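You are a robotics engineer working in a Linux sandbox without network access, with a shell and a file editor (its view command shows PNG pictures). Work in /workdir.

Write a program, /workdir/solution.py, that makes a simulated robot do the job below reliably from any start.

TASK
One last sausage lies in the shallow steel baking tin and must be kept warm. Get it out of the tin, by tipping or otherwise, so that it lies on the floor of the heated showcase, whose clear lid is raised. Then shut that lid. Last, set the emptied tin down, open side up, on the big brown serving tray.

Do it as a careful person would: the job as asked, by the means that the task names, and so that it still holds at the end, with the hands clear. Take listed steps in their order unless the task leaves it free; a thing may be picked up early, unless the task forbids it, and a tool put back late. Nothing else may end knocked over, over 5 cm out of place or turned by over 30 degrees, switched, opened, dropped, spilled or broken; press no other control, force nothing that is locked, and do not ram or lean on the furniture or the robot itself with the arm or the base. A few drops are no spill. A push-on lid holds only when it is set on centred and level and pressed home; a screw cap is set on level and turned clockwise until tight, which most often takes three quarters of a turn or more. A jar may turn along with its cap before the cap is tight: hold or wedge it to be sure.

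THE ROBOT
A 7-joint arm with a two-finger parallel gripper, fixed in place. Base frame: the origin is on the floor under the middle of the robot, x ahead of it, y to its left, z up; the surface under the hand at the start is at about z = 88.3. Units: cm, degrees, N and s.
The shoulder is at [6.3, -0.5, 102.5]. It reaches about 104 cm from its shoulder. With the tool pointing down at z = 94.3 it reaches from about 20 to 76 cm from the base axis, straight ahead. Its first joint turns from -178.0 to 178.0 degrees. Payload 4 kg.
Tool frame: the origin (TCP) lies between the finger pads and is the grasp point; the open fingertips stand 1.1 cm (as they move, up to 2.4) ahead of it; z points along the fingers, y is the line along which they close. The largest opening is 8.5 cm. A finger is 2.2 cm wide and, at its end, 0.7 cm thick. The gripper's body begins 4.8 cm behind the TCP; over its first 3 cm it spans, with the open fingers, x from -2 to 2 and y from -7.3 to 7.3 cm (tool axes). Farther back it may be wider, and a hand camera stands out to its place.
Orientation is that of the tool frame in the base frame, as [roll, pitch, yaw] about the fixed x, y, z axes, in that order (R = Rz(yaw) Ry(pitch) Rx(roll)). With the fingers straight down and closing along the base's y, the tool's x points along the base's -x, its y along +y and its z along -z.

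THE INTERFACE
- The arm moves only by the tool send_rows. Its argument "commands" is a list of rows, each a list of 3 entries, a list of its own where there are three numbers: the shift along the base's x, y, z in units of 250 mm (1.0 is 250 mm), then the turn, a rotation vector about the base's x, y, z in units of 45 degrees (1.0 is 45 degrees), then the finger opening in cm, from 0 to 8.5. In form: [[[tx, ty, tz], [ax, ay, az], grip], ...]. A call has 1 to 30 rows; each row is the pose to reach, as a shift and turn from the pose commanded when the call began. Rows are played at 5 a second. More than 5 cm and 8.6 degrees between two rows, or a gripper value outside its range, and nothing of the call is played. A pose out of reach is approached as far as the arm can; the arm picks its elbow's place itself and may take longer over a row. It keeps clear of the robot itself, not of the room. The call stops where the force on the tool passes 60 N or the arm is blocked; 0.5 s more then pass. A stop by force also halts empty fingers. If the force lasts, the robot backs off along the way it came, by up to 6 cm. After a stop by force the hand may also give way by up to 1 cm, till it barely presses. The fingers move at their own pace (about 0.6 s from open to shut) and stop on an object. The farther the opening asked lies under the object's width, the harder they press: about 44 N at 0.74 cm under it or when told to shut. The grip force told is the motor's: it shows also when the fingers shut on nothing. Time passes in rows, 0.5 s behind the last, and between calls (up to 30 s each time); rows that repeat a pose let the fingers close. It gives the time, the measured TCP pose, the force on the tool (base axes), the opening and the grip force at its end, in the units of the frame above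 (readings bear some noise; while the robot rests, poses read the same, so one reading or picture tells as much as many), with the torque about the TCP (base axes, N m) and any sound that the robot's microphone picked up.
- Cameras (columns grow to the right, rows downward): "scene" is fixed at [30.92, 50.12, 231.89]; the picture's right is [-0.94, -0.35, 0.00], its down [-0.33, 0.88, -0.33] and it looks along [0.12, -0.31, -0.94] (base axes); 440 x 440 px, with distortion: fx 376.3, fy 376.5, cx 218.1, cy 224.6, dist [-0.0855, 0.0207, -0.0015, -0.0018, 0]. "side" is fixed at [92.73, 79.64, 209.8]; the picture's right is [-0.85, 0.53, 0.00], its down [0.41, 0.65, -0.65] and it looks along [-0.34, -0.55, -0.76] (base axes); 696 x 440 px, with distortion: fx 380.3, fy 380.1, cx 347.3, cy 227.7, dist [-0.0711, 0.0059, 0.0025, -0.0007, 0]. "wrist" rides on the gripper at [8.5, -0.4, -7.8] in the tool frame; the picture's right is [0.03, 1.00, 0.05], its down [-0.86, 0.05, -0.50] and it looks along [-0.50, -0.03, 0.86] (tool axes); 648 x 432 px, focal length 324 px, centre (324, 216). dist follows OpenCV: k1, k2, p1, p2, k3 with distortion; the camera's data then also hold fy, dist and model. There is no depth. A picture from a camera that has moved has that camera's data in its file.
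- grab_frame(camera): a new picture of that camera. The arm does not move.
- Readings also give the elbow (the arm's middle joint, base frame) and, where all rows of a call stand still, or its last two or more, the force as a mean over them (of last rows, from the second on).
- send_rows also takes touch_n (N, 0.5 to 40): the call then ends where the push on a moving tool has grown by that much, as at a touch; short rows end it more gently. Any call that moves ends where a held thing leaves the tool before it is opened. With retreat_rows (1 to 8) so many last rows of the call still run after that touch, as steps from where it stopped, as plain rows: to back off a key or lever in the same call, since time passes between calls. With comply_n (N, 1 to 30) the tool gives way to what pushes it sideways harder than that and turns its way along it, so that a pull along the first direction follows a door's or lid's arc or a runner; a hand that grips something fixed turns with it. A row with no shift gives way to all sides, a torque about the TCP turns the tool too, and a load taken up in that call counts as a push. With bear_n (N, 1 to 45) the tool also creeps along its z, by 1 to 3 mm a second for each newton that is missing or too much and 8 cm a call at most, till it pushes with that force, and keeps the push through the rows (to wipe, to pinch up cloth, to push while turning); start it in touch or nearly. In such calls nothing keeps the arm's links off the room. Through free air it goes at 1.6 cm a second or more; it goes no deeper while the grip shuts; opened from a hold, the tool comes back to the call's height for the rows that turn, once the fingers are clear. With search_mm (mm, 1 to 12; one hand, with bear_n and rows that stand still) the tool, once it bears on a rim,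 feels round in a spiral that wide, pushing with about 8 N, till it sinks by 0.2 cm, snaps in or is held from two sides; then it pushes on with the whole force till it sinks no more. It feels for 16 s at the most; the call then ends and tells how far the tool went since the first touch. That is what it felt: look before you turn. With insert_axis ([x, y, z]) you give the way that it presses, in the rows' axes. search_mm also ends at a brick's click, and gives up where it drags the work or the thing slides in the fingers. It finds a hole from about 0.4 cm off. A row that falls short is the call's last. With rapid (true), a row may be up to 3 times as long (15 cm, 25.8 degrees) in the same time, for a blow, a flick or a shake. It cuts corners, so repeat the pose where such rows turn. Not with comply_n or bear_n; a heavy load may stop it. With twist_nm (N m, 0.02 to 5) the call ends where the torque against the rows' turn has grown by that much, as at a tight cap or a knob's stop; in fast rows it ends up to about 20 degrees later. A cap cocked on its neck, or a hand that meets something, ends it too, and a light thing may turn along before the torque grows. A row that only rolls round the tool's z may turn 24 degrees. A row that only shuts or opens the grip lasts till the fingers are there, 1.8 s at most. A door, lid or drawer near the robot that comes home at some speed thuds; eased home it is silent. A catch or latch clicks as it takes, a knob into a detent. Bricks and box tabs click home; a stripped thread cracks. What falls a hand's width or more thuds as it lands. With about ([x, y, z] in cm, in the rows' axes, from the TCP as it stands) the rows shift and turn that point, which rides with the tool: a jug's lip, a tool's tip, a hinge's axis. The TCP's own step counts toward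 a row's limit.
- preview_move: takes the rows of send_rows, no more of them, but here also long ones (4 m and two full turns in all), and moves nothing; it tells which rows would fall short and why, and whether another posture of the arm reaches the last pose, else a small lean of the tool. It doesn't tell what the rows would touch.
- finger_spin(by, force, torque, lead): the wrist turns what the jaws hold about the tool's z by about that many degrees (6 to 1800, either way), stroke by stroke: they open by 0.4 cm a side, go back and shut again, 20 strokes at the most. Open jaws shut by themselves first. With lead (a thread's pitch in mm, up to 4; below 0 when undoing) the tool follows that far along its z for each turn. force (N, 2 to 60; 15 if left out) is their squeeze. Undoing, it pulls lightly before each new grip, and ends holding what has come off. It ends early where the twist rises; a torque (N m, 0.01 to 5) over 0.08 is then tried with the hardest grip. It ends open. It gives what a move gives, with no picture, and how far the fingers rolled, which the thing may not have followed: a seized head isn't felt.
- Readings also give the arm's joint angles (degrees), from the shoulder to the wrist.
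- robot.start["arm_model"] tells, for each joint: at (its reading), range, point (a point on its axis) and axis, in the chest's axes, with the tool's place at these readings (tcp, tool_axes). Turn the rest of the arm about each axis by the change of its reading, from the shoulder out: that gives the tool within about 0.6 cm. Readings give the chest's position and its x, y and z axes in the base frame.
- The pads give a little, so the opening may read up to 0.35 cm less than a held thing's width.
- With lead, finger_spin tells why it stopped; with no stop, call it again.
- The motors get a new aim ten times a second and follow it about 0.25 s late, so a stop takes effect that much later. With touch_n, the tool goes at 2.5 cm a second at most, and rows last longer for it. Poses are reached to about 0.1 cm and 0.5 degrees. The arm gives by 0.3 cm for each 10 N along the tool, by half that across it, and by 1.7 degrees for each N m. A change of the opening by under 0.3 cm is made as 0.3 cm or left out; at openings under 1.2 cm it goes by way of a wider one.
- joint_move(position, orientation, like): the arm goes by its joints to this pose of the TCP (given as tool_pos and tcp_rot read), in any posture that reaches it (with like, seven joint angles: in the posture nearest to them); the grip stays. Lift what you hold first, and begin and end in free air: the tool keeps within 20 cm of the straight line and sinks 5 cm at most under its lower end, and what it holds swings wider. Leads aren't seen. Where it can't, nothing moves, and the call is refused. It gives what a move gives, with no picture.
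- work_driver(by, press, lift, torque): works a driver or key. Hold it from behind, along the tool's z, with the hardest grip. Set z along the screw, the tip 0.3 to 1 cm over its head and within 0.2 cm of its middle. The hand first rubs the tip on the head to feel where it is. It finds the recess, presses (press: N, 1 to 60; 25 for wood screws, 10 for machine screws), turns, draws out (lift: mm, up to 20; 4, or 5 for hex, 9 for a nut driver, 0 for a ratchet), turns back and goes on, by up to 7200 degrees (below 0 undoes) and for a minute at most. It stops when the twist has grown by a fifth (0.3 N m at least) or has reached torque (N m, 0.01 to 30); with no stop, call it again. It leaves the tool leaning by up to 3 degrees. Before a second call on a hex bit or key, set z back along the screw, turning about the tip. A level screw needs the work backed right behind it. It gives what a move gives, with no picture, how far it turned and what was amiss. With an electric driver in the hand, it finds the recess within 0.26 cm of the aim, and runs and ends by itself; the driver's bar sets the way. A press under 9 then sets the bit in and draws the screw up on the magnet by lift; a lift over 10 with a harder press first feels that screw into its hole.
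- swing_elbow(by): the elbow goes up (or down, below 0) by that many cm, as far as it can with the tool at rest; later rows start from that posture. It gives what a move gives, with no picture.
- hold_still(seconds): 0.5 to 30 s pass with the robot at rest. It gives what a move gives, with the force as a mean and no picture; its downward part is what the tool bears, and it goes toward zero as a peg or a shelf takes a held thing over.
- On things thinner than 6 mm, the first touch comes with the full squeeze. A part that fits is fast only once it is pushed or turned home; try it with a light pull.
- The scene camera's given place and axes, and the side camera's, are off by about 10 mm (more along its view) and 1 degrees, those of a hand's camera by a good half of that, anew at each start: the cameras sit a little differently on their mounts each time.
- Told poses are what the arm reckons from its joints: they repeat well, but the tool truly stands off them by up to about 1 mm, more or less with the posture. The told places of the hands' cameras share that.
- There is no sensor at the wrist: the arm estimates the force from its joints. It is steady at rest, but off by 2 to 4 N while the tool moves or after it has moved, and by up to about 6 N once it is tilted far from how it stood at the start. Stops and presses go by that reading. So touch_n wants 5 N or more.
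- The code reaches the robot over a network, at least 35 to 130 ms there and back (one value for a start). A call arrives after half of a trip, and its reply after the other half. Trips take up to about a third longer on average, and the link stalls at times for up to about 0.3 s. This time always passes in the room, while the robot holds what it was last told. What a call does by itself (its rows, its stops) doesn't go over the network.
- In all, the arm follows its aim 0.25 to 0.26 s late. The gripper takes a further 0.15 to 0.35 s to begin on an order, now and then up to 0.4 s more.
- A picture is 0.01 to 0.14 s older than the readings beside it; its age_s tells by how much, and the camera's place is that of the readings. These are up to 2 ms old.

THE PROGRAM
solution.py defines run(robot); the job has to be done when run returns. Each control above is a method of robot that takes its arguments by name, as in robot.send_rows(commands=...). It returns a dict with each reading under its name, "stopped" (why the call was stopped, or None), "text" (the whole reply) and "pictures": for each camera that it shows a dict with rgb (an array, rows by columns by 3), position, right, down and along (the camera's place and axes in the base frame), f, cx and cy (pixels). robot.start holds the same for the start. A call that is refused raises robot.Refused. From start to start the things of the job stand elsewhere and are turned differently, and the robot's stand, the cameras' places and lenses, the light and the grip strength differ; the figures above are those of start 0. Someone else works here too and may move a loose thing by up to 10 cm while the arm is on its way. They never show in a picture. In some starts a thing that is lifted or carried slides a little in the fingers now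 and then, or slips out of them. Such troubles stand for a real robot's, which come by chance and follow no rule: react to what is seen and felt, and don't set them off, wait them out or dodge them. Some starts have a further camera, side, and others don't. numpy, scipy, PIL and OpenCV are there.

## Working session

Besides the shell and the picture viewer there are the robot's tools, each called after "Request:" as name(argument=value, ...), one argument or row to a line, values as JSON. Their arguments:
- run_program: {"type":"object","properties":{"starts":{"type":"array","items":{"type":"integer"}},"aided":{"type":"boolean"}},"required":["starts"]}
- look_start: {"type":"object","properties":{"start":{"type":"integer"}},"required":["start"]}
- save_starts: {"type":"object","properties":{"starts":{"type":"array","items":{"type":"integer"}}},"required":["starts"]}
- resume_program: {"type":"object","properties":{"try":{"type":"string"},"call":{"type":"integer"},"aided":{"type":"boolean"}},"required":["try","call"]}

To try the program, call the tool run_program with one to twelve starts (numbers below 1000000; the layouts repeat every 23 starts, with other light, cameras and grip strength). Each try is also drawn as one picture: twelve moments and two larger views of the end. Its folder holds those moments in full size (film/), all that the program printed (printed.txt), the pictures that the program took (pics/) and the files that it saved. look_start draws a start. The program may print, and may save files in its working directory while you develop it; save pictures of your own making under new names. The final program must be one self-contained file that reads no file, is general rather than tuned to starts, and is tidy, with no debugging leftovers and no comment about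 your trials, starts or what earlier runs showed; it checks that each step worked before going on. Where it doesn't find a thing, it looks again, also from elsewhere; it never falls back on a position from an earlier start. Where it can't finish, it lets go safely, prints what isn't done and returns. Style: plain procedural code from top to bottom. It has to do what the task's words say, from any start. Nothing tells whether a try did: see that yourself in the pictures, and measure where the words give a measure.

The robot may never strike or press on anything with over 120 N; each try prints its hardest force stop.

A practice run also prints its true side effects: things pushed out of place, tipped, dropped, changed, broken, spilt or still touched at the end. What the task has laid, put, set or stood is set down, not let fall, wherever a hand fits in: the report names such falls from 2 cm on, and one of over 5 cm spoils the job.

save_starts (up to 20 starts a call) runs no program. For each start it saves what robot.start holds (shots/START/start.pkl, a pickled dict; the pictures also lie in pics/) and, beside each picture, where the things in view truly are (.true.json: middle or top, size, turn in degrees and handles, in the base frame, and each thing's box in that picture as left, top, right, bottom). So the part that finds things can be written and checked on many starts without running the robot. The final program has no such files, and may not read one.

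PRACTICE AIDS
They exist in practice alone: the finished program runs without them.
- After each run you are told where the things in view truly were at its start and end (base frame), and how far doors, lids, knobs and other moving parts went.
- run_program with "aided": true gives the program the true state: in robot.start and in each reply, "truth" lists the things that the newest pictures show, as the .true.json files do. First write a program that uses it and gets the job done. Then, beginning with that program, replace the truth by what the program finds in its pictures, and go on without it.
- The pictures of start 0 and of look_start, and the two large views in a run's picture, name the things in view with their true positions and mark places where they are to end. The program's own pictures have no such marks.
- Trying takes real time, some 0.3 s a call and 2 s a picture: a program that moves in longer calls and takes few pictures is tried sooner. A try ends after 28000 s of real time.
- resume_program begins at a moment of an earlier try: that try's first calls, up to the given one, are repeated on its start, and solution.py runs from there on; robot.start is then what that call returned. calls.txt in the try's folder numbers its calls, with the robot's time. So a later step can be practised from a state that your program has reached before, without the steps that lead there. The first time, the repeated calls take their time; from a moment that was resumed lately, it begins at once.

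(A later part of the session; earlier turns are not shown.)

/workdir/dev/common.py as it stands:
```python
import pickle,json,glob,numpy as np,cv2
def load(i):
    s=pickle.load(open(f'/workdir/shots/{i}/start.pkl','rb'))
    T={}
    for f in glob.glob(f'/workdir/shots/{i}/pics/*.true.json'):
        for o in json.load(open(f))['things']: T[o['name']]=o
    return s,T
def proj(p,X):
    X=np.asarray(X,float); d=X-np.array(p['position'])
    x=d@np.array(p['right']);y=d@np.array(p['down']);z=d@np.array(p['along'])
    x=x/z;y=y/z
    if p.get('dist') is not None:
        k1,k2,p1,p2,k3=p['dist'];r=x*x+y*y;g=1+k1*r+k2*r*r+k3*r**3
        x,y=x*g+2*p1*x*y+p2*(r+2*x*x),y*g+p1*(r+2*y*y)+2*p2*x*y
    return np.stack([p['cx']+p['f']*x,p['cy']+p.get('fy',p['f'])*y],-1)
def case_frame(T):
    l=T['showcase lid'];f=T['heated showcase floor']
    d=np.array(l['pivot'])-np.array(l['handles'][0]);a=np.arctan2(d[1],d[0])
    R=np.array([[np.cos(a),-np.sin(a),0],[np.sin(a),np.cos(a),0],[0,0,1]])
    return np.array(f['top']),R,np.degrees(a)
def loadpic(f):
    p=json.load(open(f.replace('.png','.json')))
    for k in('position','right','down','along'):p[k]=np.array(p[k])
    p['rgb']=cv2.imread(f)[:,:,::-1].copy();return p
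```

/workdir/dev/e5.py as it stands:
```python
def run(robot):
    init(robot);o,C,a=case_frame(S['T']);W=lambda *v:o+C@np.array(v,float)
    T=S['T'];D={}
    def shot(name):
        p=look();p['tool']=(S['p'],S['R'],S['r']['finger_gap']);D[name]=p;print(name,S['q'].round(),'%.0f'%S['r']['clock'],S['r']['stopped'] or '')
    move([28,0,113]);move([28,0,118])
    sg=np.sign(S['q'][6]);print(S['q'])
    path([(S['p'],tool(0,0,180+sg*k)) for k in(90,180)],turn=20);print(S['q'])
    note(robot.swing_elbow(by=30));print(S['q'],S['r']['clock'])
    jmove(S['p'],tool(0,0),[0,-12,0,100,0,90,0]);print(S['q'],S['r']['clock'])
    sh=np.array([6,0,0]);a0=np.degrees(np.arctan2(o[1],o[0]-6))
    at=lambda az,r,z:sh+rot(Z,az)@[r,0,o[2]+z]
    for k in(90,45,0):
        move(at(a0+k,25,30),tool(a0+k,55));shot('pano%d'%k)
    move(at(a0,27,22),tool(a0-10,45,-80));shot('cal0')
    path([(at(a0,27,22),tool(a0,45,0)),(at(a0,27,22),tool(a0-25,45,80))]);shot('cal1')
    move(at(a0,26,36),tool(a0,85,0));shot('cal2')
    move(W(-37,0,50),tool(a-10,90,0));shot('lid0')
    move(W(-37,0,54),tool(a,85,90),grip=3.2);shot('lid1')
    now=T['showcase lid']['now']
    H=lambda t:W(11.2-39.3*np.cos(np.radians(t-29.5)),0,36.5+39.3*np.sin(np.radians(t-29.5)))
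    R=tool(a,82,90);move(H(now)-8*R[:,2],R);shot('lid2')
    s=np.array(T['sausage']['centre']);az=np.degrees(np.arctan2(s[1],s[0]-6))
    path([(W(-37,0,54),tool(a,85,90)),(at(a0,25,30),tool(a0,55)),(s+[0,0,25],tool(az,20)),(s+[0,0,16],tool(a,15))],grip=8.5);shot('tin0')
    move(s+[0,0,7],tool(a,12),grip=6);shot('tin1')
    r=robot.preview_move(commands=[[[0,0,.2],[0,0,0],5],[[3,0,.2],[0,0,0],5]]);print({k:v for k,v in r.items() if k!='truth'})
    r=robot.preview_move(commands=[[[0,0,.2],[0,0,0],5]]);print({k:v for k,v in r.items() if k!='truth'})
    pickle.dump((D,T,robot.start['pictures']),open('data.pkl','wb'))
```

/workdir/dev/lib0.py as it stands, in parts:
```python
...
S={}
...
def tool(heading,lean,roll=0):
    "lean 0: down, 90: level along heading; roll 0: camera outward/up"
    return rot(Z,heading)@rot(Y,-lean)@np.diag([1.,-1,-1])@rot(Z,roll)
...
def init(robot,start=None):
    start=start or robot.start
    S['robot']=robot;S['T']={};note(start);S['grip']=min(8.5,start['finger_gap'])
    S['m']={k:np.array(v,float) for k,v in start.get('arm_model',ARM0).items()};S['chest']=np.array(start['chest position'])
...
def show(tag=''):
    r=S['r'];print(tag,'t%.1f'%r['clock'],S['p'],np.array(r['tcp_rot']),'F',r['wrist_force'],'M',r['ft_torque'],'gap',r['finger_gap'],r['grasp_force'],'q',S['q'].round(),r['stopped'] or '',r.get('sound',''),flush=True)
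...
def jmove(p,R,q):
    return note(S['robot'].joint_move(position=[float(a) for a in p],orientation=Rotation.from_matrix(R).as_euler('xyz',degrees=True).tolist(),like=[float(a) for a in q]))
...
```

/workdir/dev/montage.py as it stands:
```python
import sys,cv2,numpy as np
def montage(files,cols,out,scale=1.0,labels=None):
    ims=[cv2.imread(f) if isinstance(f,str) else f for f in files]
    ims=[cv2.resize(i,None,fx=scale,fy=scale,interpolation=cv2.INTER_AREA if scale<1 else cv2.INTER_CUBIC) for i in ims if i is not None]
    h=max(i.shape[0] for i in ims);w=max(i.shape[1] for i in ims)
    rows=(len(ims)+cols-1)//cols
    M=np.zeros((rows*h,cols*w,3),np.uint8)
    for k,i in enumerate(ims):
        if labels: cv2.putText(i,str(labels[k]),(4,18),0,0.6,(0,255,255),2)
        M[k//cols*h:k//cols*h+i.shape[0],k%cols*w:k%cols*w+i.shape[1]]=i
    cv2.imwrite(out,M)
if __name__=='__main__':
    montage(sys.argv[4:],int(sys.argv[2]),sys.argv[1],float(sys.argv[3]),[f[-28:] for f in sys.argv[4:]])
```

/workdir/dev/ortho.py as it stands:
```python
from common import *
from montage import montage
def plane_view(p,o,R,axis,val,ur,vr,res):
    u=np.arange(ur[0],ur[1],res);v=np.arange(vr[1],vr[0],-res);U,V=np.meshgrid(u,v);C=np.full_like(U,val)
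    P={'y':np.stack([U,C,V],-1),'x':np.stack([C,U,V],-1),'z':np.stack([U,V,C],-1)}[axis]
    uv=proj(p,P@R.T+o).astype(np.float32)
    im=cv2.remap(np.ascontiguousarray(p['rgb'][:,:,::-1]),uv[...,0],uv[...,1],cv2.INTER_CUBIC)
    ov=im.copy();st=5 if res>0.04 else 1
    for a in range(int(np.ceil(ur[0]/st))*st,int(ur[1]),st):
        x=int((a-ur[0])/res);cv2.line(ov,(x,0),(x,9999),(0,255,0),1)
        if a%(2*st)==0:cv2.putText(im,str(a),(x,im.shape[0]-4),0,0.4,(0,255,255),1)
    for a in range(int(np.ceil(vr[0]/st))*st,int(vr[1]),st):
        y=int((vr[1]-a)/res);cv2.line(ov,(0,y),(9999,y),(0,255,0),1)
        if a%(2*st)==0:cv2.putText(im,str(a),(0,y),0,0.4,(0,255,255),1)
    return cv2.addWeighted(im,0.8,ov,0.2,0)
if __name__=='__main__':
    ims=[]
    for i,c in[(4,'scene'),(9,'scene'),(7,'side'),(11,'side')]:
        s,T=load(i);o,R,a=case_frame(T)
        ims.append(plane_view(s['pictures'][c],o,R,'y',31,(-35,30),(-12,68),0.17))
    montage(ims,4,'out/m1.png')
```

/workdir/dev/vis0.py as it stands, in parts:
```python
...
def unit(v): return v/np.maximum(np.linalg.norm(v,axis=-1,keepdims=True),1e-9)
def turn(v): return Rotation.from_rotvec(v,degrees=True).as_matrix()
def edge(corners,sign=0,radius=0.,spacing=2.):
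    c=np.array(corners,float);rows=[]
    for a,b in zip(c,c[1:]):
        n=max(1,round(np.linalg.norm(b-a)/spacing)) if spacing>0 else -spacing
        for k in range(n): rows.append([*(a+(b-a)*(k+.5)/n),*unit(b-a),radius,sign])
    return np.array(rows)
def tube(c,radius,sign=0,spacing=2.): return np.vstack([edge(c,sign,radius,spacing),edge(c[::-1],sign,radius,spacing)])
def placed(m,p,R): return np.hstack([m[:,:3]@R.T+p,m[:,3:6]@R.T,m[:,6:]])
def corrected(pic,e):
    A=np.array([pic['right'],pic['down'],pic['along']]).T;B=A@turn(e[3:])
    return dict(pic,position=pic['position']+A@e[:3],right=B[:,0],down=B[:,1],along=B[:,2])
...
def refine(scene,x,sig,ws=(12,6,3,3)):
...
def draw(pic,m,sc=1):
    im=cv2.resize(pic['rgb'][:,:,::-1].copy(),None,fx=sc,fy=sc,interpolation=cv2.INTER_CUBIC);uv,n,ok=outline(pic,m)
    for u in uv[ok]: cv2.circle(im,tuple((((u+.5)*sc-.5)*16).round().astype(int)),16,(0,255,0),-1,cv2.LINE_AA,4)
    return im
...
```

Request:
run_program(
  starts=[24,39,42],
  aided=true,
)

```text
start 24: the program ran to its end; ended at 52 s after 30 calls; force stops 0; side effects: none; picture: runs/007_start24/film.png
truly, at the start (base frame, cm): sausage middle [30.2, 20.6, 90.1], turned -91.0 degrees; heated showcase floor top [66.6, -16.8, 97.3], turned -91.0 degrees; showcase lid middle [62.8, -16.7, 145.3], turned to 60.5 degrees (shut 0.0, open 72.0); baking tray middle [30.2, 20.8, 89.4], turned -91.0 degrees; serving tray middle [63.2, 61.6, 89.7], turned 151.0 degrees; breakfast plate middle [33.3, -3.8, 76.9], turned -114.0 degrees; breakfast plate middle [33.4, -3.8, 76.1], turned 81.0 degrees; breakfast plate middle [33.3, -3.8, 75.3], turned -25.0 degrees; breakfast plate middle [32.4, 18.8, 77.8], turned -38.0 degrees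; breakfast plate middle [33.4, -3.8, 74.5], turned 149.0 degrees; breakfast plate middle [32.4, 18.8, 76.9], turned 42.0 degrees; breakfast plate middle [32.5, 18.7, 76.1], turned -97.0 degrees; breakfast plate middle [32.5, 18.8, 75.3], turned 49.0 degrees; breakfast plate middle [32.5, 18.7, 74.5], turned 25.0 degrees
truly, at the end (base frame, cm): sausage middle [30.2, 20.6, 90.1], turned -91.0 degrees; heated showcase floor top [66.6, -16.8, 97.3], turned -91.0 degrees; showcase lid middle [62.8, -16.7, 145.3], turned to 60.5 degrees (shut 0.0, open 72.0); baking tray middle [30.2, 20.8, 89.4], turned -91.0 degrees; serving tray middle [63.2, 61.6, 89.7], turned 151.0 degrees; breakfast plate middle [32.4, 18.8, 77.8], turned -38.0 degrees; breakfast plate middle [32.4, 18.8, 76.9], turned 42.0 degrees; breakfast plate middle [32.5, 18.7, 76.1], turned -97.0 degrees; breakfast plate middle [32.5, 18.8, 75.3], turned 49.0 degrees; breakfast plate middle [32.5, 18.7, 74.5], turned 25.0 degrees; breakfast plate middle [33.3, -3.8, 76.9], turned -114.0 degrees; breakfast plate middle [33.4, -3.8, 76.1], turned 81.0 degrees; breakfast plate middle [33.3, -3.8, 75.3], turned -25.0 degrees; breakfast plate middle [33.4, -3.8, 74.5], turned 149.0 degrees; bread plate middle [29.5, 49.3, 77.8], turned -72.0 degrees; bread plate middle [29.4, 49.3, 77.0], turned 71.0 degrees
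truly, parts that move: showcase lid turns from 0 (shut) to 72 (open) degrees: 60.5 at the start, 60.5 to 60.5 on the way, 60.5 at the end; showcase heat dial turns from 0 (shut) to 180 (open) degrees: 0 at the start, 0 to 0 on the way, 0 at the end
[ -76.4   34.4 -131.8   91.3   26.7  110.9  129.2]
[-139.5   13.8 -148.    91.7    7.2   99.9   -8.3]
[-139.4   13.8 -147.9   91.7    7.2   99.9   -8. ] 6.0
[ -2.2 -12.2  -1.5  92.3  -0.3  99.8   0.5] 15.8
pano90 [ 31. -44.   1. 111. -36.  72.  43.] 19 
pano45 [  4. -44.   1. 111. -24.  63.  27.] 21 
pano0 [-26. -44.  -0. 111.  -9.  59.  11.] 23 
cal0 [ -6. -36.  -5. 117.  16.  58.  52.] 26 
cal1 [ -20.  -33.  -20.  115.   19.   62. -124.] 33 
cal2 [ 20. -54.  -6. 128.  61.  46. -62.] 37 
lid0 [ 38. -56.   8. 103.  59.  55. -35.] 39 
lid1 [ 30. -50.  18.  86.  25.  55. -92.] 42 
lid2 [ 38. -39.  24.  74.  24.  58. -90.] 43 
tin0 [ 61.  -6.   9. 111.  14.  66. -58.] 50 
tin1 [ 59.   1.  10. 122.  12.  50. -57.] 51 
{'stopped': None, 'text': 'would fall short: row 2 (row 2: joint 4 at its end (1 is at the shoulder); short by 28.7 cm and 0.0 degrees; no clear posture reaches the last pose from here)', 'would fall short': 'row 2 (row 2: joint 4 at its end (1 is at the shoulder); short by 28.7 cm and 0.0 degrees; no clear posture reaches the last pose from here)', 'pictures': {}}
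{'stopped': None, 'text': 'every row is in reach', 'every row is in reach': '', 'pictures': {}}

start 39: the program ran to its end; ended at 49 s after 29 calls; force stops 0; side effects: none; picture: runs/007_start39/film.png
truly, at the start (base frame, cm): sausage middle [17.3, -31.7, 90.3], turned -129.0 degrees; heated showcase floor top [25.4, -80.9, 97.5], turned -129.0 degrees; showcase lid middle [22.5, -78.5, 145.6], turned to 60.6 degrees (shut 0.0, open 72.0); baking tray middle [17.4, -31.5, 89.7], turned -129.0 degrees; serving tray middle [71.1, -43.4, 90.0], turned -57.0 degrees; cereal bowl middle [37.2, -11.1, 91.6], turned -84.0 degrees; bread plate middle [37.6, -5.8, 75.5], turned 53.0 degrees; bread plate middle [37.6, -5.8, 74.7], turned 33.0 degrees
truly, at the end (base frame, cm): sausage middle [17.3, -31.7, 90.3], turned -129.0 degrees; heated showcase floor top [25.4, -80.9, 97.5], turned -129.0 degrees; showcase lid middle [22.5, -78.5, 145.6], turned to 60.6 degrees (shut 0.0, open 72.0); baking tray middle [17.4, -31.5, 89.7], turned -129.0 degrees; serving tray middle [71.1, -43.4, 90.0], turned -57.0 degrees; cereal bowl middle [37.2, -11.1, 91.6], turned -84.0 degrees; breakfast plate middle [4.6, -50.1, 75.5], turned -49.0 degrees; breakfast plate middle [4.6, -50.2, 74.7], turned 124.0 degrees; bread plate middle [37.6, -5.8, 75.5], turned 53.0 degrees; bread plate middle [37.6, -5.8, 74.7], turned 33.0 degrees
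truly, parts that move: showcase lid turns from 0 (shut) to 72 (open) degrees: 60.6 at the start, 60.6 to 60.6 on the way, 60.6 at the end
[ -14.6  -12.5  -10.    92.4   -2.2   99.7 -175.5]
[ 61.6 -20.   37.5  93.7  12.4 102.  -23. ]
[ 51.7 -17.6  33.   93.5   9.8 101.1 -18.1] 8.7
[  1.4 -12.4   1.1  92.7   0.3  99.5  -0.2] 11.7
pano90 [  6. -44.   0. 110.  -7.  59.   8.] 14 
pano45 [-23. -44.   1. 111.   7.  58.  -8.] 16 
pano0 [-28. -44.  -0. 110.  40.  75. -46.] 18 
cal0 [ -5. -37.   9. 117.  48.  86.   8.] 21 
cal1 [ -25.  -28.   -0.  115.   44.   83. -158.] 27 
cal2 [  1. -48. -11. 127.  76.  87. -78.] 31 
lid0 [ 39. -69.  17.  59.  78.  76.  12.] 34 
lid1 [ 45. -52.  24.  16.  64.  91. -53.] 38 
lid2 [ 50. -45.  32.   2.  61.  94. -46.] 40 
tin0 [ 40. -54.  52. 110.  48.  91. -28.] 46 
tin1 [ 44. -58.  62. 122.  56.  83. -33.] 48 
{'stopped': None, 'text': 'would fall short: row 2 (row 2: joint 4 at its end (1 is at the shoulder); short by 20.0 cm and 0.0 degrees; no clear posture reaches the last pose from here)', 'would fall short': 'row 2 (row 2: joint 4 at its end (1 is at the shoulder); short by 20.0 cm and 0.0 degrees; no clear posture reaches the last pose from here)', 'pictures': {}}
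{'stopped': None, 'text': 'every row is in reach', 'every row is in reach': '', 'pictures': {}}

start 42: the program ran to its end; ended at 56 s after 30 calls; force stops 0; side effects: none; picture: runs/007_start42/film.png
truly, at the start (base frame, cm): sausage middle [33.4, 23.3, 89.7], turned -91.0 degrees; heated showcase floor top [69.9, -10.8, 96.7], turned -91.0 degrees; showcase lid middle [66.7, -10.7, 145.5], turned to 63.1 degrees (shut 0.0, open 72.0); baking tray middle [33.4, 23.5, 88.9], turned -91.0 degrees; serving tray middle [77.4, 64.9, 89.3], turned 93.0 degrees
truly, at the end (base frame, cm): sausage middle [33.4, 23.3, 89.7], turned -91.0 degrees; heated showcase floor top [69.9, -10.8, 96.7], turned -91.0 degrees; showcase lid middle [66.7, -10.7, 145.5], turned to 63.1 degrees (shut 0.0, open 72.0); baking tray middle [33.4, 23.5, 88.9], turned -91.0 degrees; serving tray middle [77.4, 64.9, 89.3], turned 93.0 degrees; cereal bowl middle [33.9, 49.0, 90.8], turned -109.0 degrees
truly, parts that move: showcase lid turns from 0 (shut) to 72 (open) degrees: 63.1 at the start, 63.1 to 63.1 on the way, 63.1 at the end; showcase heat dial turns from 0 (shut) to 180 (open) degrees: 0 at the start, 0 to 0 on the way, 0 at the end
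[ -91.6   26.6 -130.5   91.4   20.7  105.5  143.7]
[-149.    13.  -154.2   91.8    5.7   99.9   -5.1]
[-148.9   13.  -154.2   91.8    5.8   99.9   -4.9] 7.9
[ -1.  -12.3  -0.8  92.4   0.1  99.9   0. ] 19.0
pano90 [ 32. -44.   1. 112. -40.  74.  47.] 22 
pano45 [  7. -44.   1. 112. -26.  64.  31.] 25 
pano0 [-23. -45.   0. 112. -13.  58.  15.] 27 
cal0 [ -5. -37.  -7. 119.  14.  56.  55.] 30 
cal1 [ -19.  -34.  -22.  116.   16.   60. -122.] 37 
cal2 [ 24. -54.  -6. 128.  59.  43. -60.] 41 
lid0 [ 32. -49.   4. 107.  59.  48. -44.] 42 
lid1 [ 25. -45.  13.  92.  24.  48. -99.] 46 
lid2 [ 34. -32.  20.  75.  23.  53. -96.] 47 
tin0 [ 67.   0.  17. 107.  13.  64. -56.] 55 
tin1 [ 63.   7.  18. 117.   8.  49. -52.] 56 
{'stopped': None, 'text': 'would fall short: row 2 (row 2: joint 4 at its end (1 is at the shoulder); short by 32.6 cm and 0.0 degrees; no clear posture reaches the last pose from here)', 'would fall short': 'row 2 (row 2: joint 4 at its end (1 is at the shoulder); short by 32.6 cm and 0.0 degrees; no clear posture reaches the last pose from here)', 'pictures': {}}
{'stopped': None, 'text': 'every row is in reach', 'every row is in reach': '', 'pictures': {}}
```

```bash
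cd /workdir; ls runs/007_start39; python3 dev/montage.py dev/out/m1.png 4 0.55 $(ls runs/007_start39/pics/*wrist.png | tail -11)
```

```text
calls.txt
data.pkl
film
film.png
pics
printed.txt
solution.py
```

View /workdir/dev/out/m1.png

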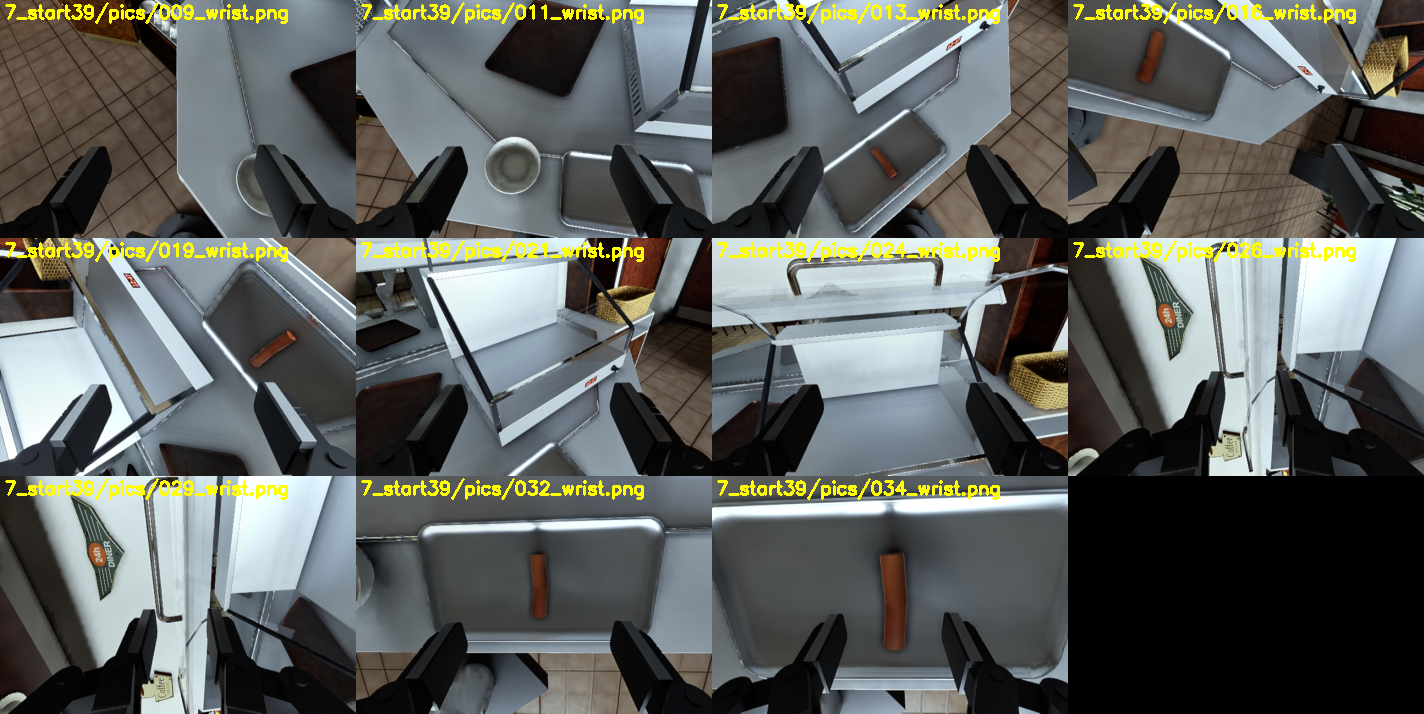

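```bash
cd /workdir/dev; python3 - <<'E'
s=open('e5.py').read()
s='\n'.join(l for l in s.split('\n') if 'preview_move' not in l)
s=s.replace("tool(a-10,90,0)","tool(a0,90,0)").replace("W(-37,0,50)","W(-37,6,50)").replace("tool(a,85,90)","tool(a0,85,90)").replace("tool(a,82,90)","tool(a0,82,90)").replace("W(-37,0,54)","W(-37,4,54)")
open('e5.py','w').write("print=lambda *a,**k:None\n"+s)
E
cat lib0.py e5.py > ../solution.py
```

```text
(no output)
```

Request:
run_program(
  starts=[26,28,31,37,43,44,45],
  aided=true,
)

```text
start 26: the program ran to its end; ended at 46 s after 27 calls; force stops 0; side effects: none; picture: runs/008_start26/film.png
truly, at the start (base frame, cm): sausage middle [37.5, -1.9, 89.7], turned -91.0 degrees; heated showcase floor top [74.1, -24.4, 96.8], turned -91.0 degrees; showcase lid middle [72.9, -24.4, 147.6], turned to 71.9 degrees (shut 0.0, open 72.0); baking tray middle [37.5, -1.7, 89.0], turned -91.0 degrees; serving tray middle [76.0, 33.3, 89.3], turned -86.0 degrees; cereal bowl middle [38.9, 25.5, 90.9], turned -41.0 degrees; showcase heat dial middle [51.5, -45.9, 93.3], turned to 0.0 degrees (shut 0.0, open 180.0)
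truly, at the end (base frame, cm): sausage middle [37.5, -1.9, 89.7], turned -91.0 degrees; heated showcase floor top [74.1, -24.4, 96.8], turned -91.0 degrees; showcase lid middle [72.9, -24.4, 147.6], turned to 71.9 degrees (shut 0.0, open 72.0); baking tray middle [37.5, -1.7, 89.0], turned -91.0 degrees; serving tray middle [76.0, 33.3, 89.3], turned -86.0 degrees; cereal bowl middle [38.9, 25.5, 90.9], turned -41.0 degrees
truly, parts that move: showcase lid turns from 0 (shut) to 72 (open) degrees: 71.9 at the start, 71.9 to 71.9 on the way, 71.9 at the end; showcase heat dial turns from 0 (shut) to 180 (open) degrees: 0 at the start, 0 to 0 on the way, 0 at the end

start 28: the program ran to its end; ended at 54 s after 27 calls; force stops 0; side effects: none; picture: runs/008_start28/film.png
truly, at the start (base frame, cm): sausage middle [38.1, -7.2, 89.4], turned -88.0 degrees; heated showcase floor top [69.7, -35.1, 96.5], turned -88.0 degrees; showcase lid middle [66.1, -35.2, 144.8], turned to 61.3 degrees (shut 0.0, open 72.0); baking tray middle [38.1, -7.0, 88.7], turned -88.0 degrees; serving tray middle [85.6, 28.5, 89.0], turned -25.0 degrees; cereal bowl middle [30.9, 22.8, 90.6], turned -51.0 degrees
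truly, at the end (base frame, cm): sausage middle [38.1, -7.2, 89.4], turned -88.0 degrees; heated showcase floor top [69.7, -35.1, 96.5], turned -88.0 degrees; showcase lid middle [66.1, -35.2, 144.8], turned to 61.3 degrees (shut 0.0, open 72.0); baking tray middle [38.1, -7.0, 88.7], turned -88.0 degrees; serving tray middle [85.6, 28.5, 89.0], turned -25.0 degrees; breakfast plate middle [34.9, -21.0, 73.9], turned 126.0 degrees; cereal bowl middle [30.9, 22.8, 90.6], turned -51.0 degrees
truly, parts that move: showcase lid turns from 0 (shut) to 72 (open) degrees: 61.3 at the start, 61.3 to 61.3 on the way, 61.3 at the end

start 31: the program crashed; ended at 7 s after 5 calls; force stops 0; side effects: none; picture: runs/008_start31/film.png
truly, at the start (base frame, cm): sausage middle [31.3, 12.9, 89.5], turned -85.0 degrees; heated showcase floor top [71.1, -16.1, 96.7], turned -85.0 degrees; showcase lid middle [65.9, -16.6, 142.5], turned to 52.3 degrees (shut 0.0, open 72.0); baking tray middle [31.3, 13.1, 88.8], turned -85.0 degrees; serving tray middle [72.0, 58.7, 89.2], turned 162.0 degrees
truly, at the end (base frame, cm): sausage middle [31.3, 12.9, 89.5], turned -85.0 degrees; heated showcase floor top [71.1, -16.1, 96.7], turned -85.0 degrees; showcase lid middle [65.9, -16.6, 142.5], turned to 52.3 degrees (shut 0.0, open 72.0); baking tray middle [31.3, 13.1, 88.8], turned -85.0 degrees; serving tray middle [72.0, 58.7, 89.2], turned 162.0 degrees
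truly, parts that move: showcase lid turns from 0 (shut) to 72 (open) degrees: 52.3 at the start, 52.3 to 52.3 on the way, 52.3 at the end
Traceback (most recent call last):
  File "solution.py", line 78, in run
    jmove(S['p'],tool(0,0),[0,-12,0,100,0,90,0]);print(S['q'],S['r']['clock'])
    ~~~~~^^^^^^^^^^^^^^^^^^^^^^^^^^^^^^^^^^^^^^^
  File "solution.py", line 59, in jmove
    return note(S['robot'].joint_move(position=[float(a) for a in p],orientation=Rotation.from_matrix(R).as_euler('xyz',degrees=True).tolist(),like=[float(a) for a in q]))
                ~~~~~~~~~~~~~~~~~~~~~^^^^^^^^^^^^^^^^^^^^^^^^^^^^^^^^^^^^^^^^^^^^^^^^^^^^^^^^^^^^^^^^^^^^^^^^^^^^^^^^^^^^^^^^^^^^^^^^^^^^^^^^^^^^^^^^^^^^^^^^^^^^^^^^^^^^^
Refused: it found no way there; nothing moved

start 37: the program ran to its end; ended at 48 s after 27 calls; force stops 0; side effects: none; picture: runs/008_start37/film.png
truly, at the start (base frame, cm): sausage middle [42.1, 15.6, 89.0], turned -50.0 degrees; heated showcase floor top [85.6, 21.3, 96.2], turned -50.0 degrees; showcase lid middle [84.1, 20.1, 146.3], turned to 68.9 degrees (shut 0.0, open 72.0); baking tray middle [42.0, 15.8, 88.3], turned -50.0 degrees; serving tray middle [51.3, 76.6, 88.6], turned -11.0 degrees; showcase heat dial middle [82.7, -9.7, 92.7], turned to 0.0 degrees (shut 0.0, open 180.0); breakfast plate middle [51.7, 11.4, 75.4], turned 67.0 degrees; breakfast plate middle [51.7, 11.4, 74.5], turned -39.0 degrees; breakfast plate middle [51.7, 11.4, 73.6], turned 134.0 degrees
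truly, at the end (base frame, cm): sausage middle [42.1, 15.6, 89.0], turned -50.0 degrees; heated showcase floor top [85.6, 21.3, 96.2], turned -50.0 degrees; showcase lid middle [84.1, 20.1, 146.3], turned to 68.9 degrees (shut 0.0, open 72.0); baking tray middle [42.0, 15.8, 88.3], turned -50.0 degrees; serving tray middle [51.3, 76.6, 88.6], turned -11.0 degrees; breakfast plate middle [51.7, 11.4, 75.4], turned 67.0 degrees; breakfast plate middle [51.7, 11.4, 74.5], turned -39.0 degrees; breakfast plate middle [51.7, 11.4, 73.6], turned 134.0 degrees; breakfast plate middle [34.4, 30.3, 77.2], turned -34.0 degrees; breakfast plate middle [34.4, 30.3, 76.3], turned 46.0 degrees; breakfast plate middle [34.5, 30.3, 75.4], turned -94.0 degrees; breakfast plate middle [34.5, 30.3, 74.5], turned 52.0 degrees; breakfast plate middle [34.5, 30.3, 73.6], turned 29.0 degrees; cereal bowl middle [19.6, 40.9, 90.3], turned -34.0 degrees
truly, parts that move: showcase lid turns from 0 (shut) to 72 (open) degrees: 68.9 at the start, 68.9 to 68.9 on the way, 68.9 at the end; showcase heat dial turns from 0 (shut) to 180 (open) degrees: 0 at the start, 0 to 0 on the way, 0 at the end

start 43: the program ran to its end; ended at 40 s after 27 calls; force stops 0; side effects: none; picture: runs/008_start43/film.png
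truly, at the start (base frame, cm): sausage middle [30.7, -22.4, 89.5], turned -139.0 degrees; heated showcase floor top [30.9, -71.6, 96.8], turned -139.0 degrees; showcase lid middle [29.9, -70.4, 147.2], turned to 70.4 degrees (shut 0.0, open 72.0); baking tray middle [30.8, -22.2, 88.9], turned -139.0 degrees; serving tray middle [88.7, -29.5, 89.2], turned -93.0 degrees; cereal bowl middle [57.2, 2.2, 90.9], turned -96.0 degrees
truly, at the end (base frame, cm): sausage middle [30.7, -22.4, 89.5], turned -139.0 degrees; heated showcase floor top [30.9, -71.6, 96.8], turned -139.0 degrees; showcase lid middle [29.9, -70.4, 147.2], turned to 70.4 degrees (shut 0.0, open 72.0); baking tray middle [30.8, -22.2, 88.9], turned -139.0 degrees; serving tray middle [88.7, -29.5, 89.2], turned -93.0 degrees; cereal bowl middle [57.2, 2.2, 90.9], turned -96.0 degrees
truly, parts that move: showcase lid turns from 0 (shut) to 72 (open) degrees: 70.4 at the start, 70.4 to 70.4 on the way, 70.4 at the end

start 44: the program ran to its end; ended at 47 s after 27 calls; force stops 0; side effects: none; picture: runs/008_start44/film.png
truly, at the start (base frame, cm): sausage middle [38.2, 5.2, 89.2], turned -95.0 degrees; heated showcase floor top [72.3, -31.5, 96.3], turned -95.0 degrees; showcase lid middle [71.0, -31.4, 147.0], turned to 71.5 degrees (shut 0.0, open 72.0); baking tray middle [38.2, 5.4, 88.4], turned -95.0 degrees; serving tray middle [77.4, 41.3, 88.7], turned -71.0 degrees
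truly, at the end (base frame, cm): sausage middle [38.2, 5.2, 89.2], turned -95.0 degrees; heated showcase floor top [72.3, -31.5, 96.3], turned -95.0 degrees; showcase lid middle [71.0, -31.4, 147.0], turned to 71.5 degrees (shut 0.0, open 72.0); baking tray middle [38.2, 5.4, 88.4], turned -95.0 degrees; serving tray middle [77.4, 41.3, 88.7], turned -71.0 degrees; cereal bowl middle [41.5, 41.1, 90.3], turned -71.0 degrees
truly, parts that move: showcase lid turns from 0 (shut) to 72 (open) degrees: 71.5 at the start, 71.5 to 71.5 on the way, 71.5 at the end

start 45: the program ran to its end; ended at 46 s after 27 calls; force stops 0; side effects: none; picture: runs/008_start45/film.png
truly, at the start (base frame, cm): sausage middle [42.5, 4.2, 90.6], turned -90.0 degrees; heated showcase floor top [73.2, -24.3, 97.6], turned -90.0 degrees; showcase lid middle [68.2, -24.4, 143.7], turned to 53.3 degrees (shut 0.0, open 72.0); baking tray middle [42.5, 4.4, 89.9], turned -90.0 degrees; serving tray middle [71.5, 41.8, 90.2], turned 96.0 degrees
truly, at the end (base frame, cm): sausage middle [42.5, 4.2, 90.6], turned -90.0 degrees; heated showcase floor top [73.2, -24.3, 97.6], turned -90.0 degrees; showcase lid middle [68.2, -24.4, 143.7], turned to 53.3 degrees (shut 0.0, open 72.0); baking tray middle [42.5, 4.4, 89.9], turned -90.0 degrees; serving tray middle [71.5, 41.8, 90.2], turned 96.0 degrees; cereal bowl middle [35.6, 36.0, 91.6], turned -67.0 degrees
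truly, parts that move: showcase lid turns from 0 (shut) to 72 (open) degrees: 53.3 at the start, 53.3 to 53.3 on the way, 53.3 at the end
```

```bash
cd /workdir/dev; cat > e6.py <<'E'
def run(robot):
    init(robot);show()
    for like in ([0,-12,0,100,0,90,0],S['q']*[.5,0,.5,1,0,1,0]):
        try: jmove(S['p'],tool(0,0),like);show()
        except robot.Refused as e: print(e)
E
cat lib0.py e6.py > ../solution.py
```

```text
(no output)
```

Request:
resume_program(
  try="008_start31",
  call=4,
)

```text
start 31: the program ran to its end; ended at 16 s after 2 calls; force stops 0; side effects: none; picture: runs/009_start31/film.png
truly, at the start (base frame, cm): sausage middle [31.3, 12.9, 89.5], turned -85.0 degrees; heated showcase floor top [71.1, -16.1, 96.7], turned -85.0 degrees; showcase lid middle [65.9, -16.6, 142.5], turned to 52.3 degrees (shut 0.0, open 72.0); baking tray middle [31.3, 13.1, 88.8], turned -85.0 degrees; serving tray middle [72.0, 58.7, 89.2], turned 162.0 degrees
truly, at the end (base frame, cm): sausage middle [31.3, 12.9, 89.5], turned -85.0 degrees; heated showcase floor top [71.1, -16.1, 96.7], turned -85.0 degrees; showcase lid middle [65.9, -16.6, 142.5], turned to 52.3 degrees (shut 0.0, open 72.0); baking tray middle [31.3, 13.1, 88.8], turned -85.0 degrees; serving tray middle [72.0, 58.7, 89.2], turned 162.0 degrees
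truly, parts that move: showcase lid turns from 0 (shut) to 72 (open) degrees: 52.3 at the start, 52.3 to 52.3 on the way, 52.3 at the end
 t7.2 [ 27.97  -0.01 118.03] [179.8   0.1  -0.2] F [-0.5, 0.5, 1.5] M [-0.06, -0.1, -0.11] gap 8.53 0.0 q [-82. -24. -45.  91. -17. 105.  35.]  
 t13.7 [ 27.97  -0.05 118.02] [-179.8    0.2    0. ] F [-0.5, -1.0, 0.5] M [0.06, -0.05, -0.16] gap 8.53 0.1 q [ -2. -12.  -1.  92.  -0. 100.   1.]  
 t15.7 [ 27.99  -0.07 118.01] [179.9  -0.3   0. ] F [-0.3, -1.0, 0.2] M [0.17, 0.11, -0.2] gap 8.53 0.1 q [-26. -13. -18.  92.  -4. 100.   8.]
```

```bash
cd /workdir/dev; cat >> vis0.py <<'E'
def hand_balls(gap):
    tip=2.4-1.3*(gap/8.5)**2;B=[]
    for s in(-1,1):
        B+=[(x,s*(gap/2+.4),tip-.5,.6) for x in(-.6,.6)]
        B+=[(0,s*(gap/2+.6),tip-1.7,1.3),(0,s*(gap/2+.9),tip-3.3,1.5),(0,s*(gap/2+1.4),tip-5.2,2),(0,s*(.3*gap+2.8),-5.8,2.3),(0,s*(.25*gap+1),-5.8,2.2)]
    return np.array(B)
def hand_mask(pic):
    p,R,g=pic['tool'];B=hand_balls(g);c=B[:,:3]@R.T+p-pic['position'];h,w=pic['rgb'].shape[:2]
    v,u=np.mgrid[0:h:2,0:w:2];d=unit(pic['along']+((u-pic['cx'])/pic['f'])[...,None]*pic['right']+((v-pic['cy'])/pic['f'])[...,None]*pic['down'])
    m=((c**2).sum(1)-(d@c.T)**2<(B[:,3]+.6)**2).any(-1)
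    return cv2.resize(m.astype(np.uint8),(w,h))>0
_outline=outline
def outline(pic,m):
    uv,n,ok=_outline(pic,m)
    if 'hidden' in pic:
        u=np.where(ok[:,None],uv,0).round().astype(int);ok=ok&~pic['hidden'][u[:,1],u[:,0]]
    return uv,n,ok
def datasets():
    import glob,pickle
    out={}
    for f in sorted(glob.glob('/workdir/runs/00[78]*/data.pkl')):
        D,T,P=pickle.load(open(f,'rb'))
        for p in D.values(): p['hidden']=hand_mask(p)
        out[int(f.split('start')[1].split('/')[0])]=(D,T,P)
    return out
E
cat > f2.py <<'E'
from vis0 import *
from common import *
import pickle
from montage import montage
def model(d):
    X,Yh,zb,zt,dy,dz,dw,dh,xb,by,b0,b1,br,wy=d
    return np.vstack([edge([(X,Yh,zb),(X,-Yh,zb)],1,0,-25),edge([(X,-Yh,zb),(X,-Yh,zt)],1,0,-5),edge([(X,-Yh,zt),(X,Yh,zt)],1,0,-25),edge([(X,Yh,zt),(X,Yh,zb)],1,0,-5),
      edge([(X-.1,dy+dw,dz-dh),(X-.1,dy+dw,dz+dh),(X-.1,dy-dw,dz+dh),(X-.1,dy-dw,dz-dh),(X-.1,dy+dw,dz-dh)],1,spacing=-3),
      tube([(-18,by,b0),(8,by,b1)],br,1,-12),tube([(-18,-by,b0),(8,-by,b1)],br,1,-12),
      edge([(xb,wy,30),(xb,wy,0),(xb,-wy,0),(xb,-wy,30)],1,0,-14)])
d0=[-21,31,-7,0,-8,-3.5,3.4,1.35,23.8,31,13.3,31.8,.8,31]
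E={}
for i,(D,T,P) in datasets().items():
    o,C,a=case_frame(T);pics=[D[k] for k in('pano45','pano0','cal0','cal1','cal2','lid0','lid1')]
    sc=lambda x:[(corrected(p,x[:6]),placed(model(d0),o+x[6:9],turn([0,0,a+x[9]]))) for p in pics]
    x=refine(sc,[0]*10,np.array([.6]*6+[.1]*4),(16,10,6,3,3));print(i,x);E[i]=x
    sc=lambda y:[(corrected(p,y[:6]),placed(model(y[6:]),o,C)) for p in pics]
    y=refine(sc,list(x[:6])+d0,np.array([.6]*6+[1]*len(d0)),(3,3));print('     ',y[6:])
pickle.dump(E,open('E.pkl','wb'))
E
python3 f2.py
```

```text
24 [-0.17 -0.44 -0.37  0.15  0.3  -0.61  0.04 -0.17  0.13 -0.02]
      [-21.15  30.87  -6.74   0.48  -7.95  -3.23   3.42   1.35  23.95  30.63  14.04  32.48   0.88  31.02]
39 [-0.12  0.44  0.78  0.5  -0.05  0.07  0.05  0.12  0.26 -0.04]
      [-20.9   31.15  -7.     0.12  -7.95  -3.51   3.49   1.38  24.1   30.85  13.71  32.14   0.84  31.04]
42 [-0.11 -0.41  0.22  0.04  0.45  0.23  0.08 -0.03  0.11  0.  ]
      [-20.93  30.98  -6.99   0.17  -7.99  -3.5    3.44   1.38  24.1   30.72  13.82  32.44   0.89  31.03]
26 [-0.31  0.07  0.56 -0.6  -0.08  0.05 -0.14 -0.06  0.08 -0.12]
      [-21.32  30.93  -6.76   0.25  -7.79  -3.43   3.41   1.37  23.88  30.52  14.18  32.8    0.93  30.96]
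28 [ 0.01 -0.17  0.65 -0.16  0.57  0.02  0.05 -0.29  0.15  0.08]
      [-21.29  30.89  -6.54   0.68  -7.66  -2.96   3.41   1.32  23.79  30.84  13.83  32.35   0.75  31.04]
37 [-0.08 -0.13  0.16  0.45 -0.43 -0.09  0.01  0.06  0.01  0.06]
      [-20.88  31.05  -7.16  -0.03  -7.96  -3.67   3.45   1.36  23.95  30.75  13.73  32.28   0.88  31.01]
43 [-0.02  0.09  0.03 -0.06  0.33  0.91 -0.14  0.04  0.15  0.08]
      [-21.19  30.89  -6.89   0.28  -7.96  -3.38   3.45   1.37  23.85  30.62  13.99  33.1    0.86  31.  ]
44 [-0.44 -0.02  0.08 -0.09 -0.35 -0.25  0.05  0.04  0.17  0.13]
      [-20.73  31.08  -7.27  -0.01  -8.09  -3.71   3.46   1.35  24.2   30.76  13.68  32.35   0.85  31.08]
45 [ 0.1  -0.25  0.46  0.42 -0.   -0.02  0.1  -0.15  0.03 -0.03]
      [-21.13  30.81  -6.75   0.29  -7.81  -3.32   3.4    1.36  23.89  30.52  13.9   32.58   0.88  30.93]
```

```bash
cd /workdir/dev; cat > f3.py <<'E'
from vis0 import *
from common import *
import pickle
from montage import montage
from ortho import plane_view
E=pickle.load(open('E.pkl','rb'));DS=datasets()
def lid(d):
    hx,hz,hy,r,fx,fz,sy,sr=d[:8];V=np.reshape(d[8:],(-1,2))
    u=unit(np.array([fx-hx,fz-hz]))*1.5
    return np.vstack([tube([(hx,-8,hz),(hx,8,hz)],r,0,-16)]+[tube([(hx+u[0],s*hy,hz+u[1]),(fx,s*hy,fz)],r,0,-4) for s in(-1,1)]+[tube([(v[0],s*sy,v[1]) for v in V],sr,0,-6) for s in(-1,1)])
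d0=[-34.2,-19.35,10,.6,-30.8,-20.8,31,.4, 0,0,-12.4,-1.2,-20.9,-5.4,-28.4,-14.1,-31.7,-22.3]
items=[]
for i,(D,T,P) in DS.items():
    o,C,a=case_frame(T);x=E[i];o=o+x[6:9];C=turn([0,0,a+x[9]])
    for k in('lid0','lid1','lid2'): items.append((corrected(D[k],x[:6]),o+C@[11.2,0,36.4],C@turn([0,T['showcase lid']['now'],0])))
sc=lambda d:[(p,placed(lid(d),o,R)) for p,o,R in items]
d=refine(sc,d0,np.ones(len(d0)),(8,5,3));print(d)
montage([draw(p,m) for p,m in sc(d)][9:15],3,'out/m1.png',0.75)
ims=[]
for i in(26,28,43,45):
    D,T,P=DS[i];t=T['baking tray']
    ims.append(plane_view(corrected(D['tin0'],E[i][:6]),np.array(t['centre']),turn([0,0,t['yaw']])*t['size'][0]/30.7,'z',.7,(-19,19),(-11,11),.06))
montage(ims,2,'out/m2.png')
E
python3 f3.py
```

```text
[-34.23 -19.51   9.76   0.46 -31.3  -21.54  29.9    0.     0.09  -0.47 -11.79  -2.45 -24.71  -9.6  -28.83 -13.85 -31.86 -22.22]
```

View /workdir/dev/out/m1.png

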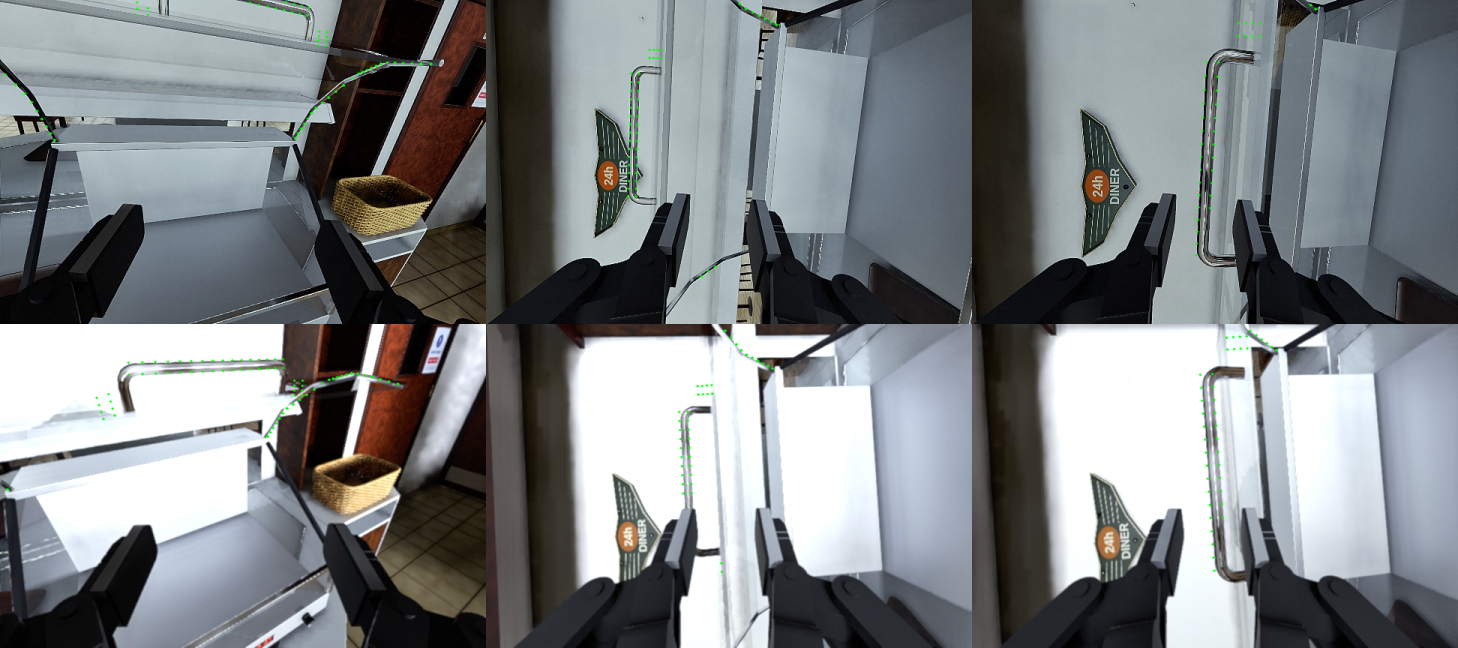

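View /workdir/dev/out/m2.png

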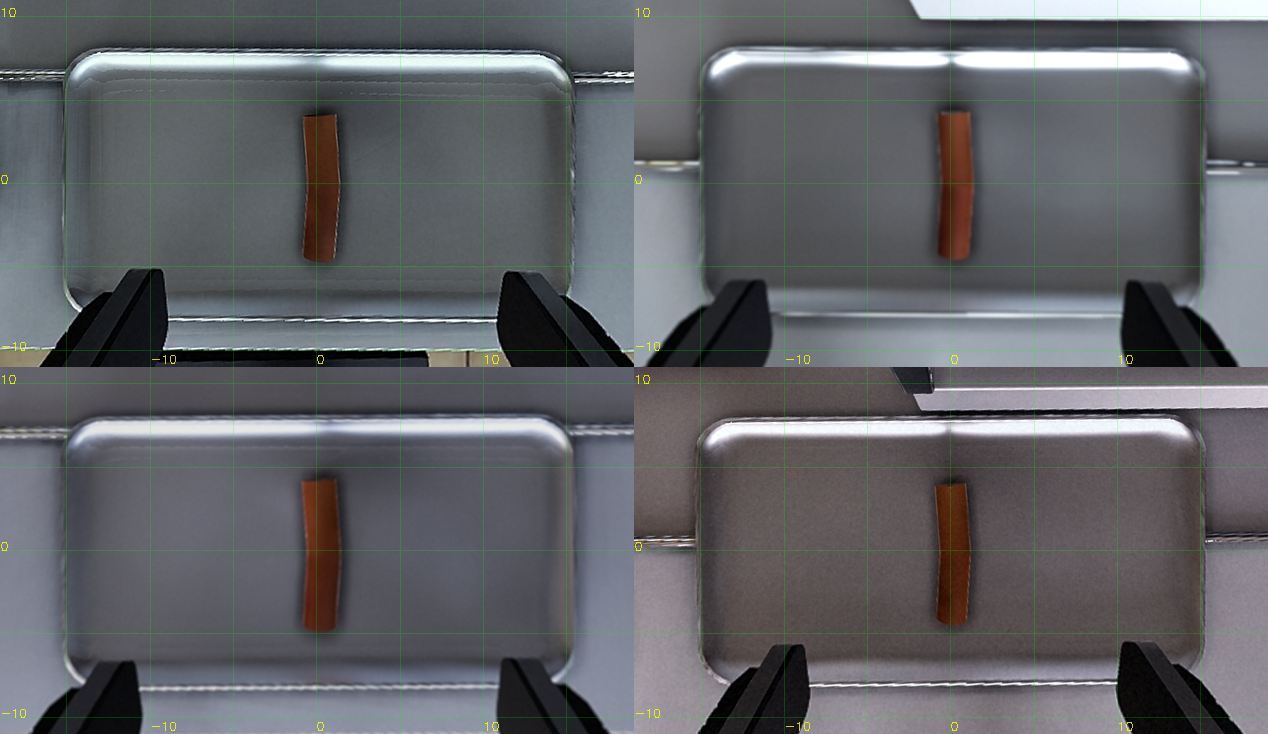

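```bash
cd /workdir/dev; python3 - <<'E'
s=open('f3.py').read()
s=s.replace("d0=[-34.2,-19.35,10,.6,-30.8,-20.8,31,.4,","d0=[-34.2,-19.35,8,.55,-31.3,-21,30,.4,").replace("r,0,-16","r,1,-16").replace("r,0,-4","r,1,-4")
s=s[:s.index("montage([draw")]+'''
ims=[]
for p,o,R in items[0::3][:4]: ims.append(plane_view(p,o,R,'y',-30,(-38,3),(-27,4),.11))
for p,o,R in items[2::3][:4]: ims.append(plane_view(p,o,R,'y',-8,(-40,-25),(-25,-15),.04))
montage(ims,4,'out/m1.png')
'''
open('f4.py','w').write(s)
E
python3 f4.py
```

```text
[-34.24 -19.54   7.97   0.47 -31.13 -20.81  30.02   0.02   0.05  -0.36 -11.03  -2.16 -22.73  -7.47 -27.94 -12.88 -32.01 -22.19]
```

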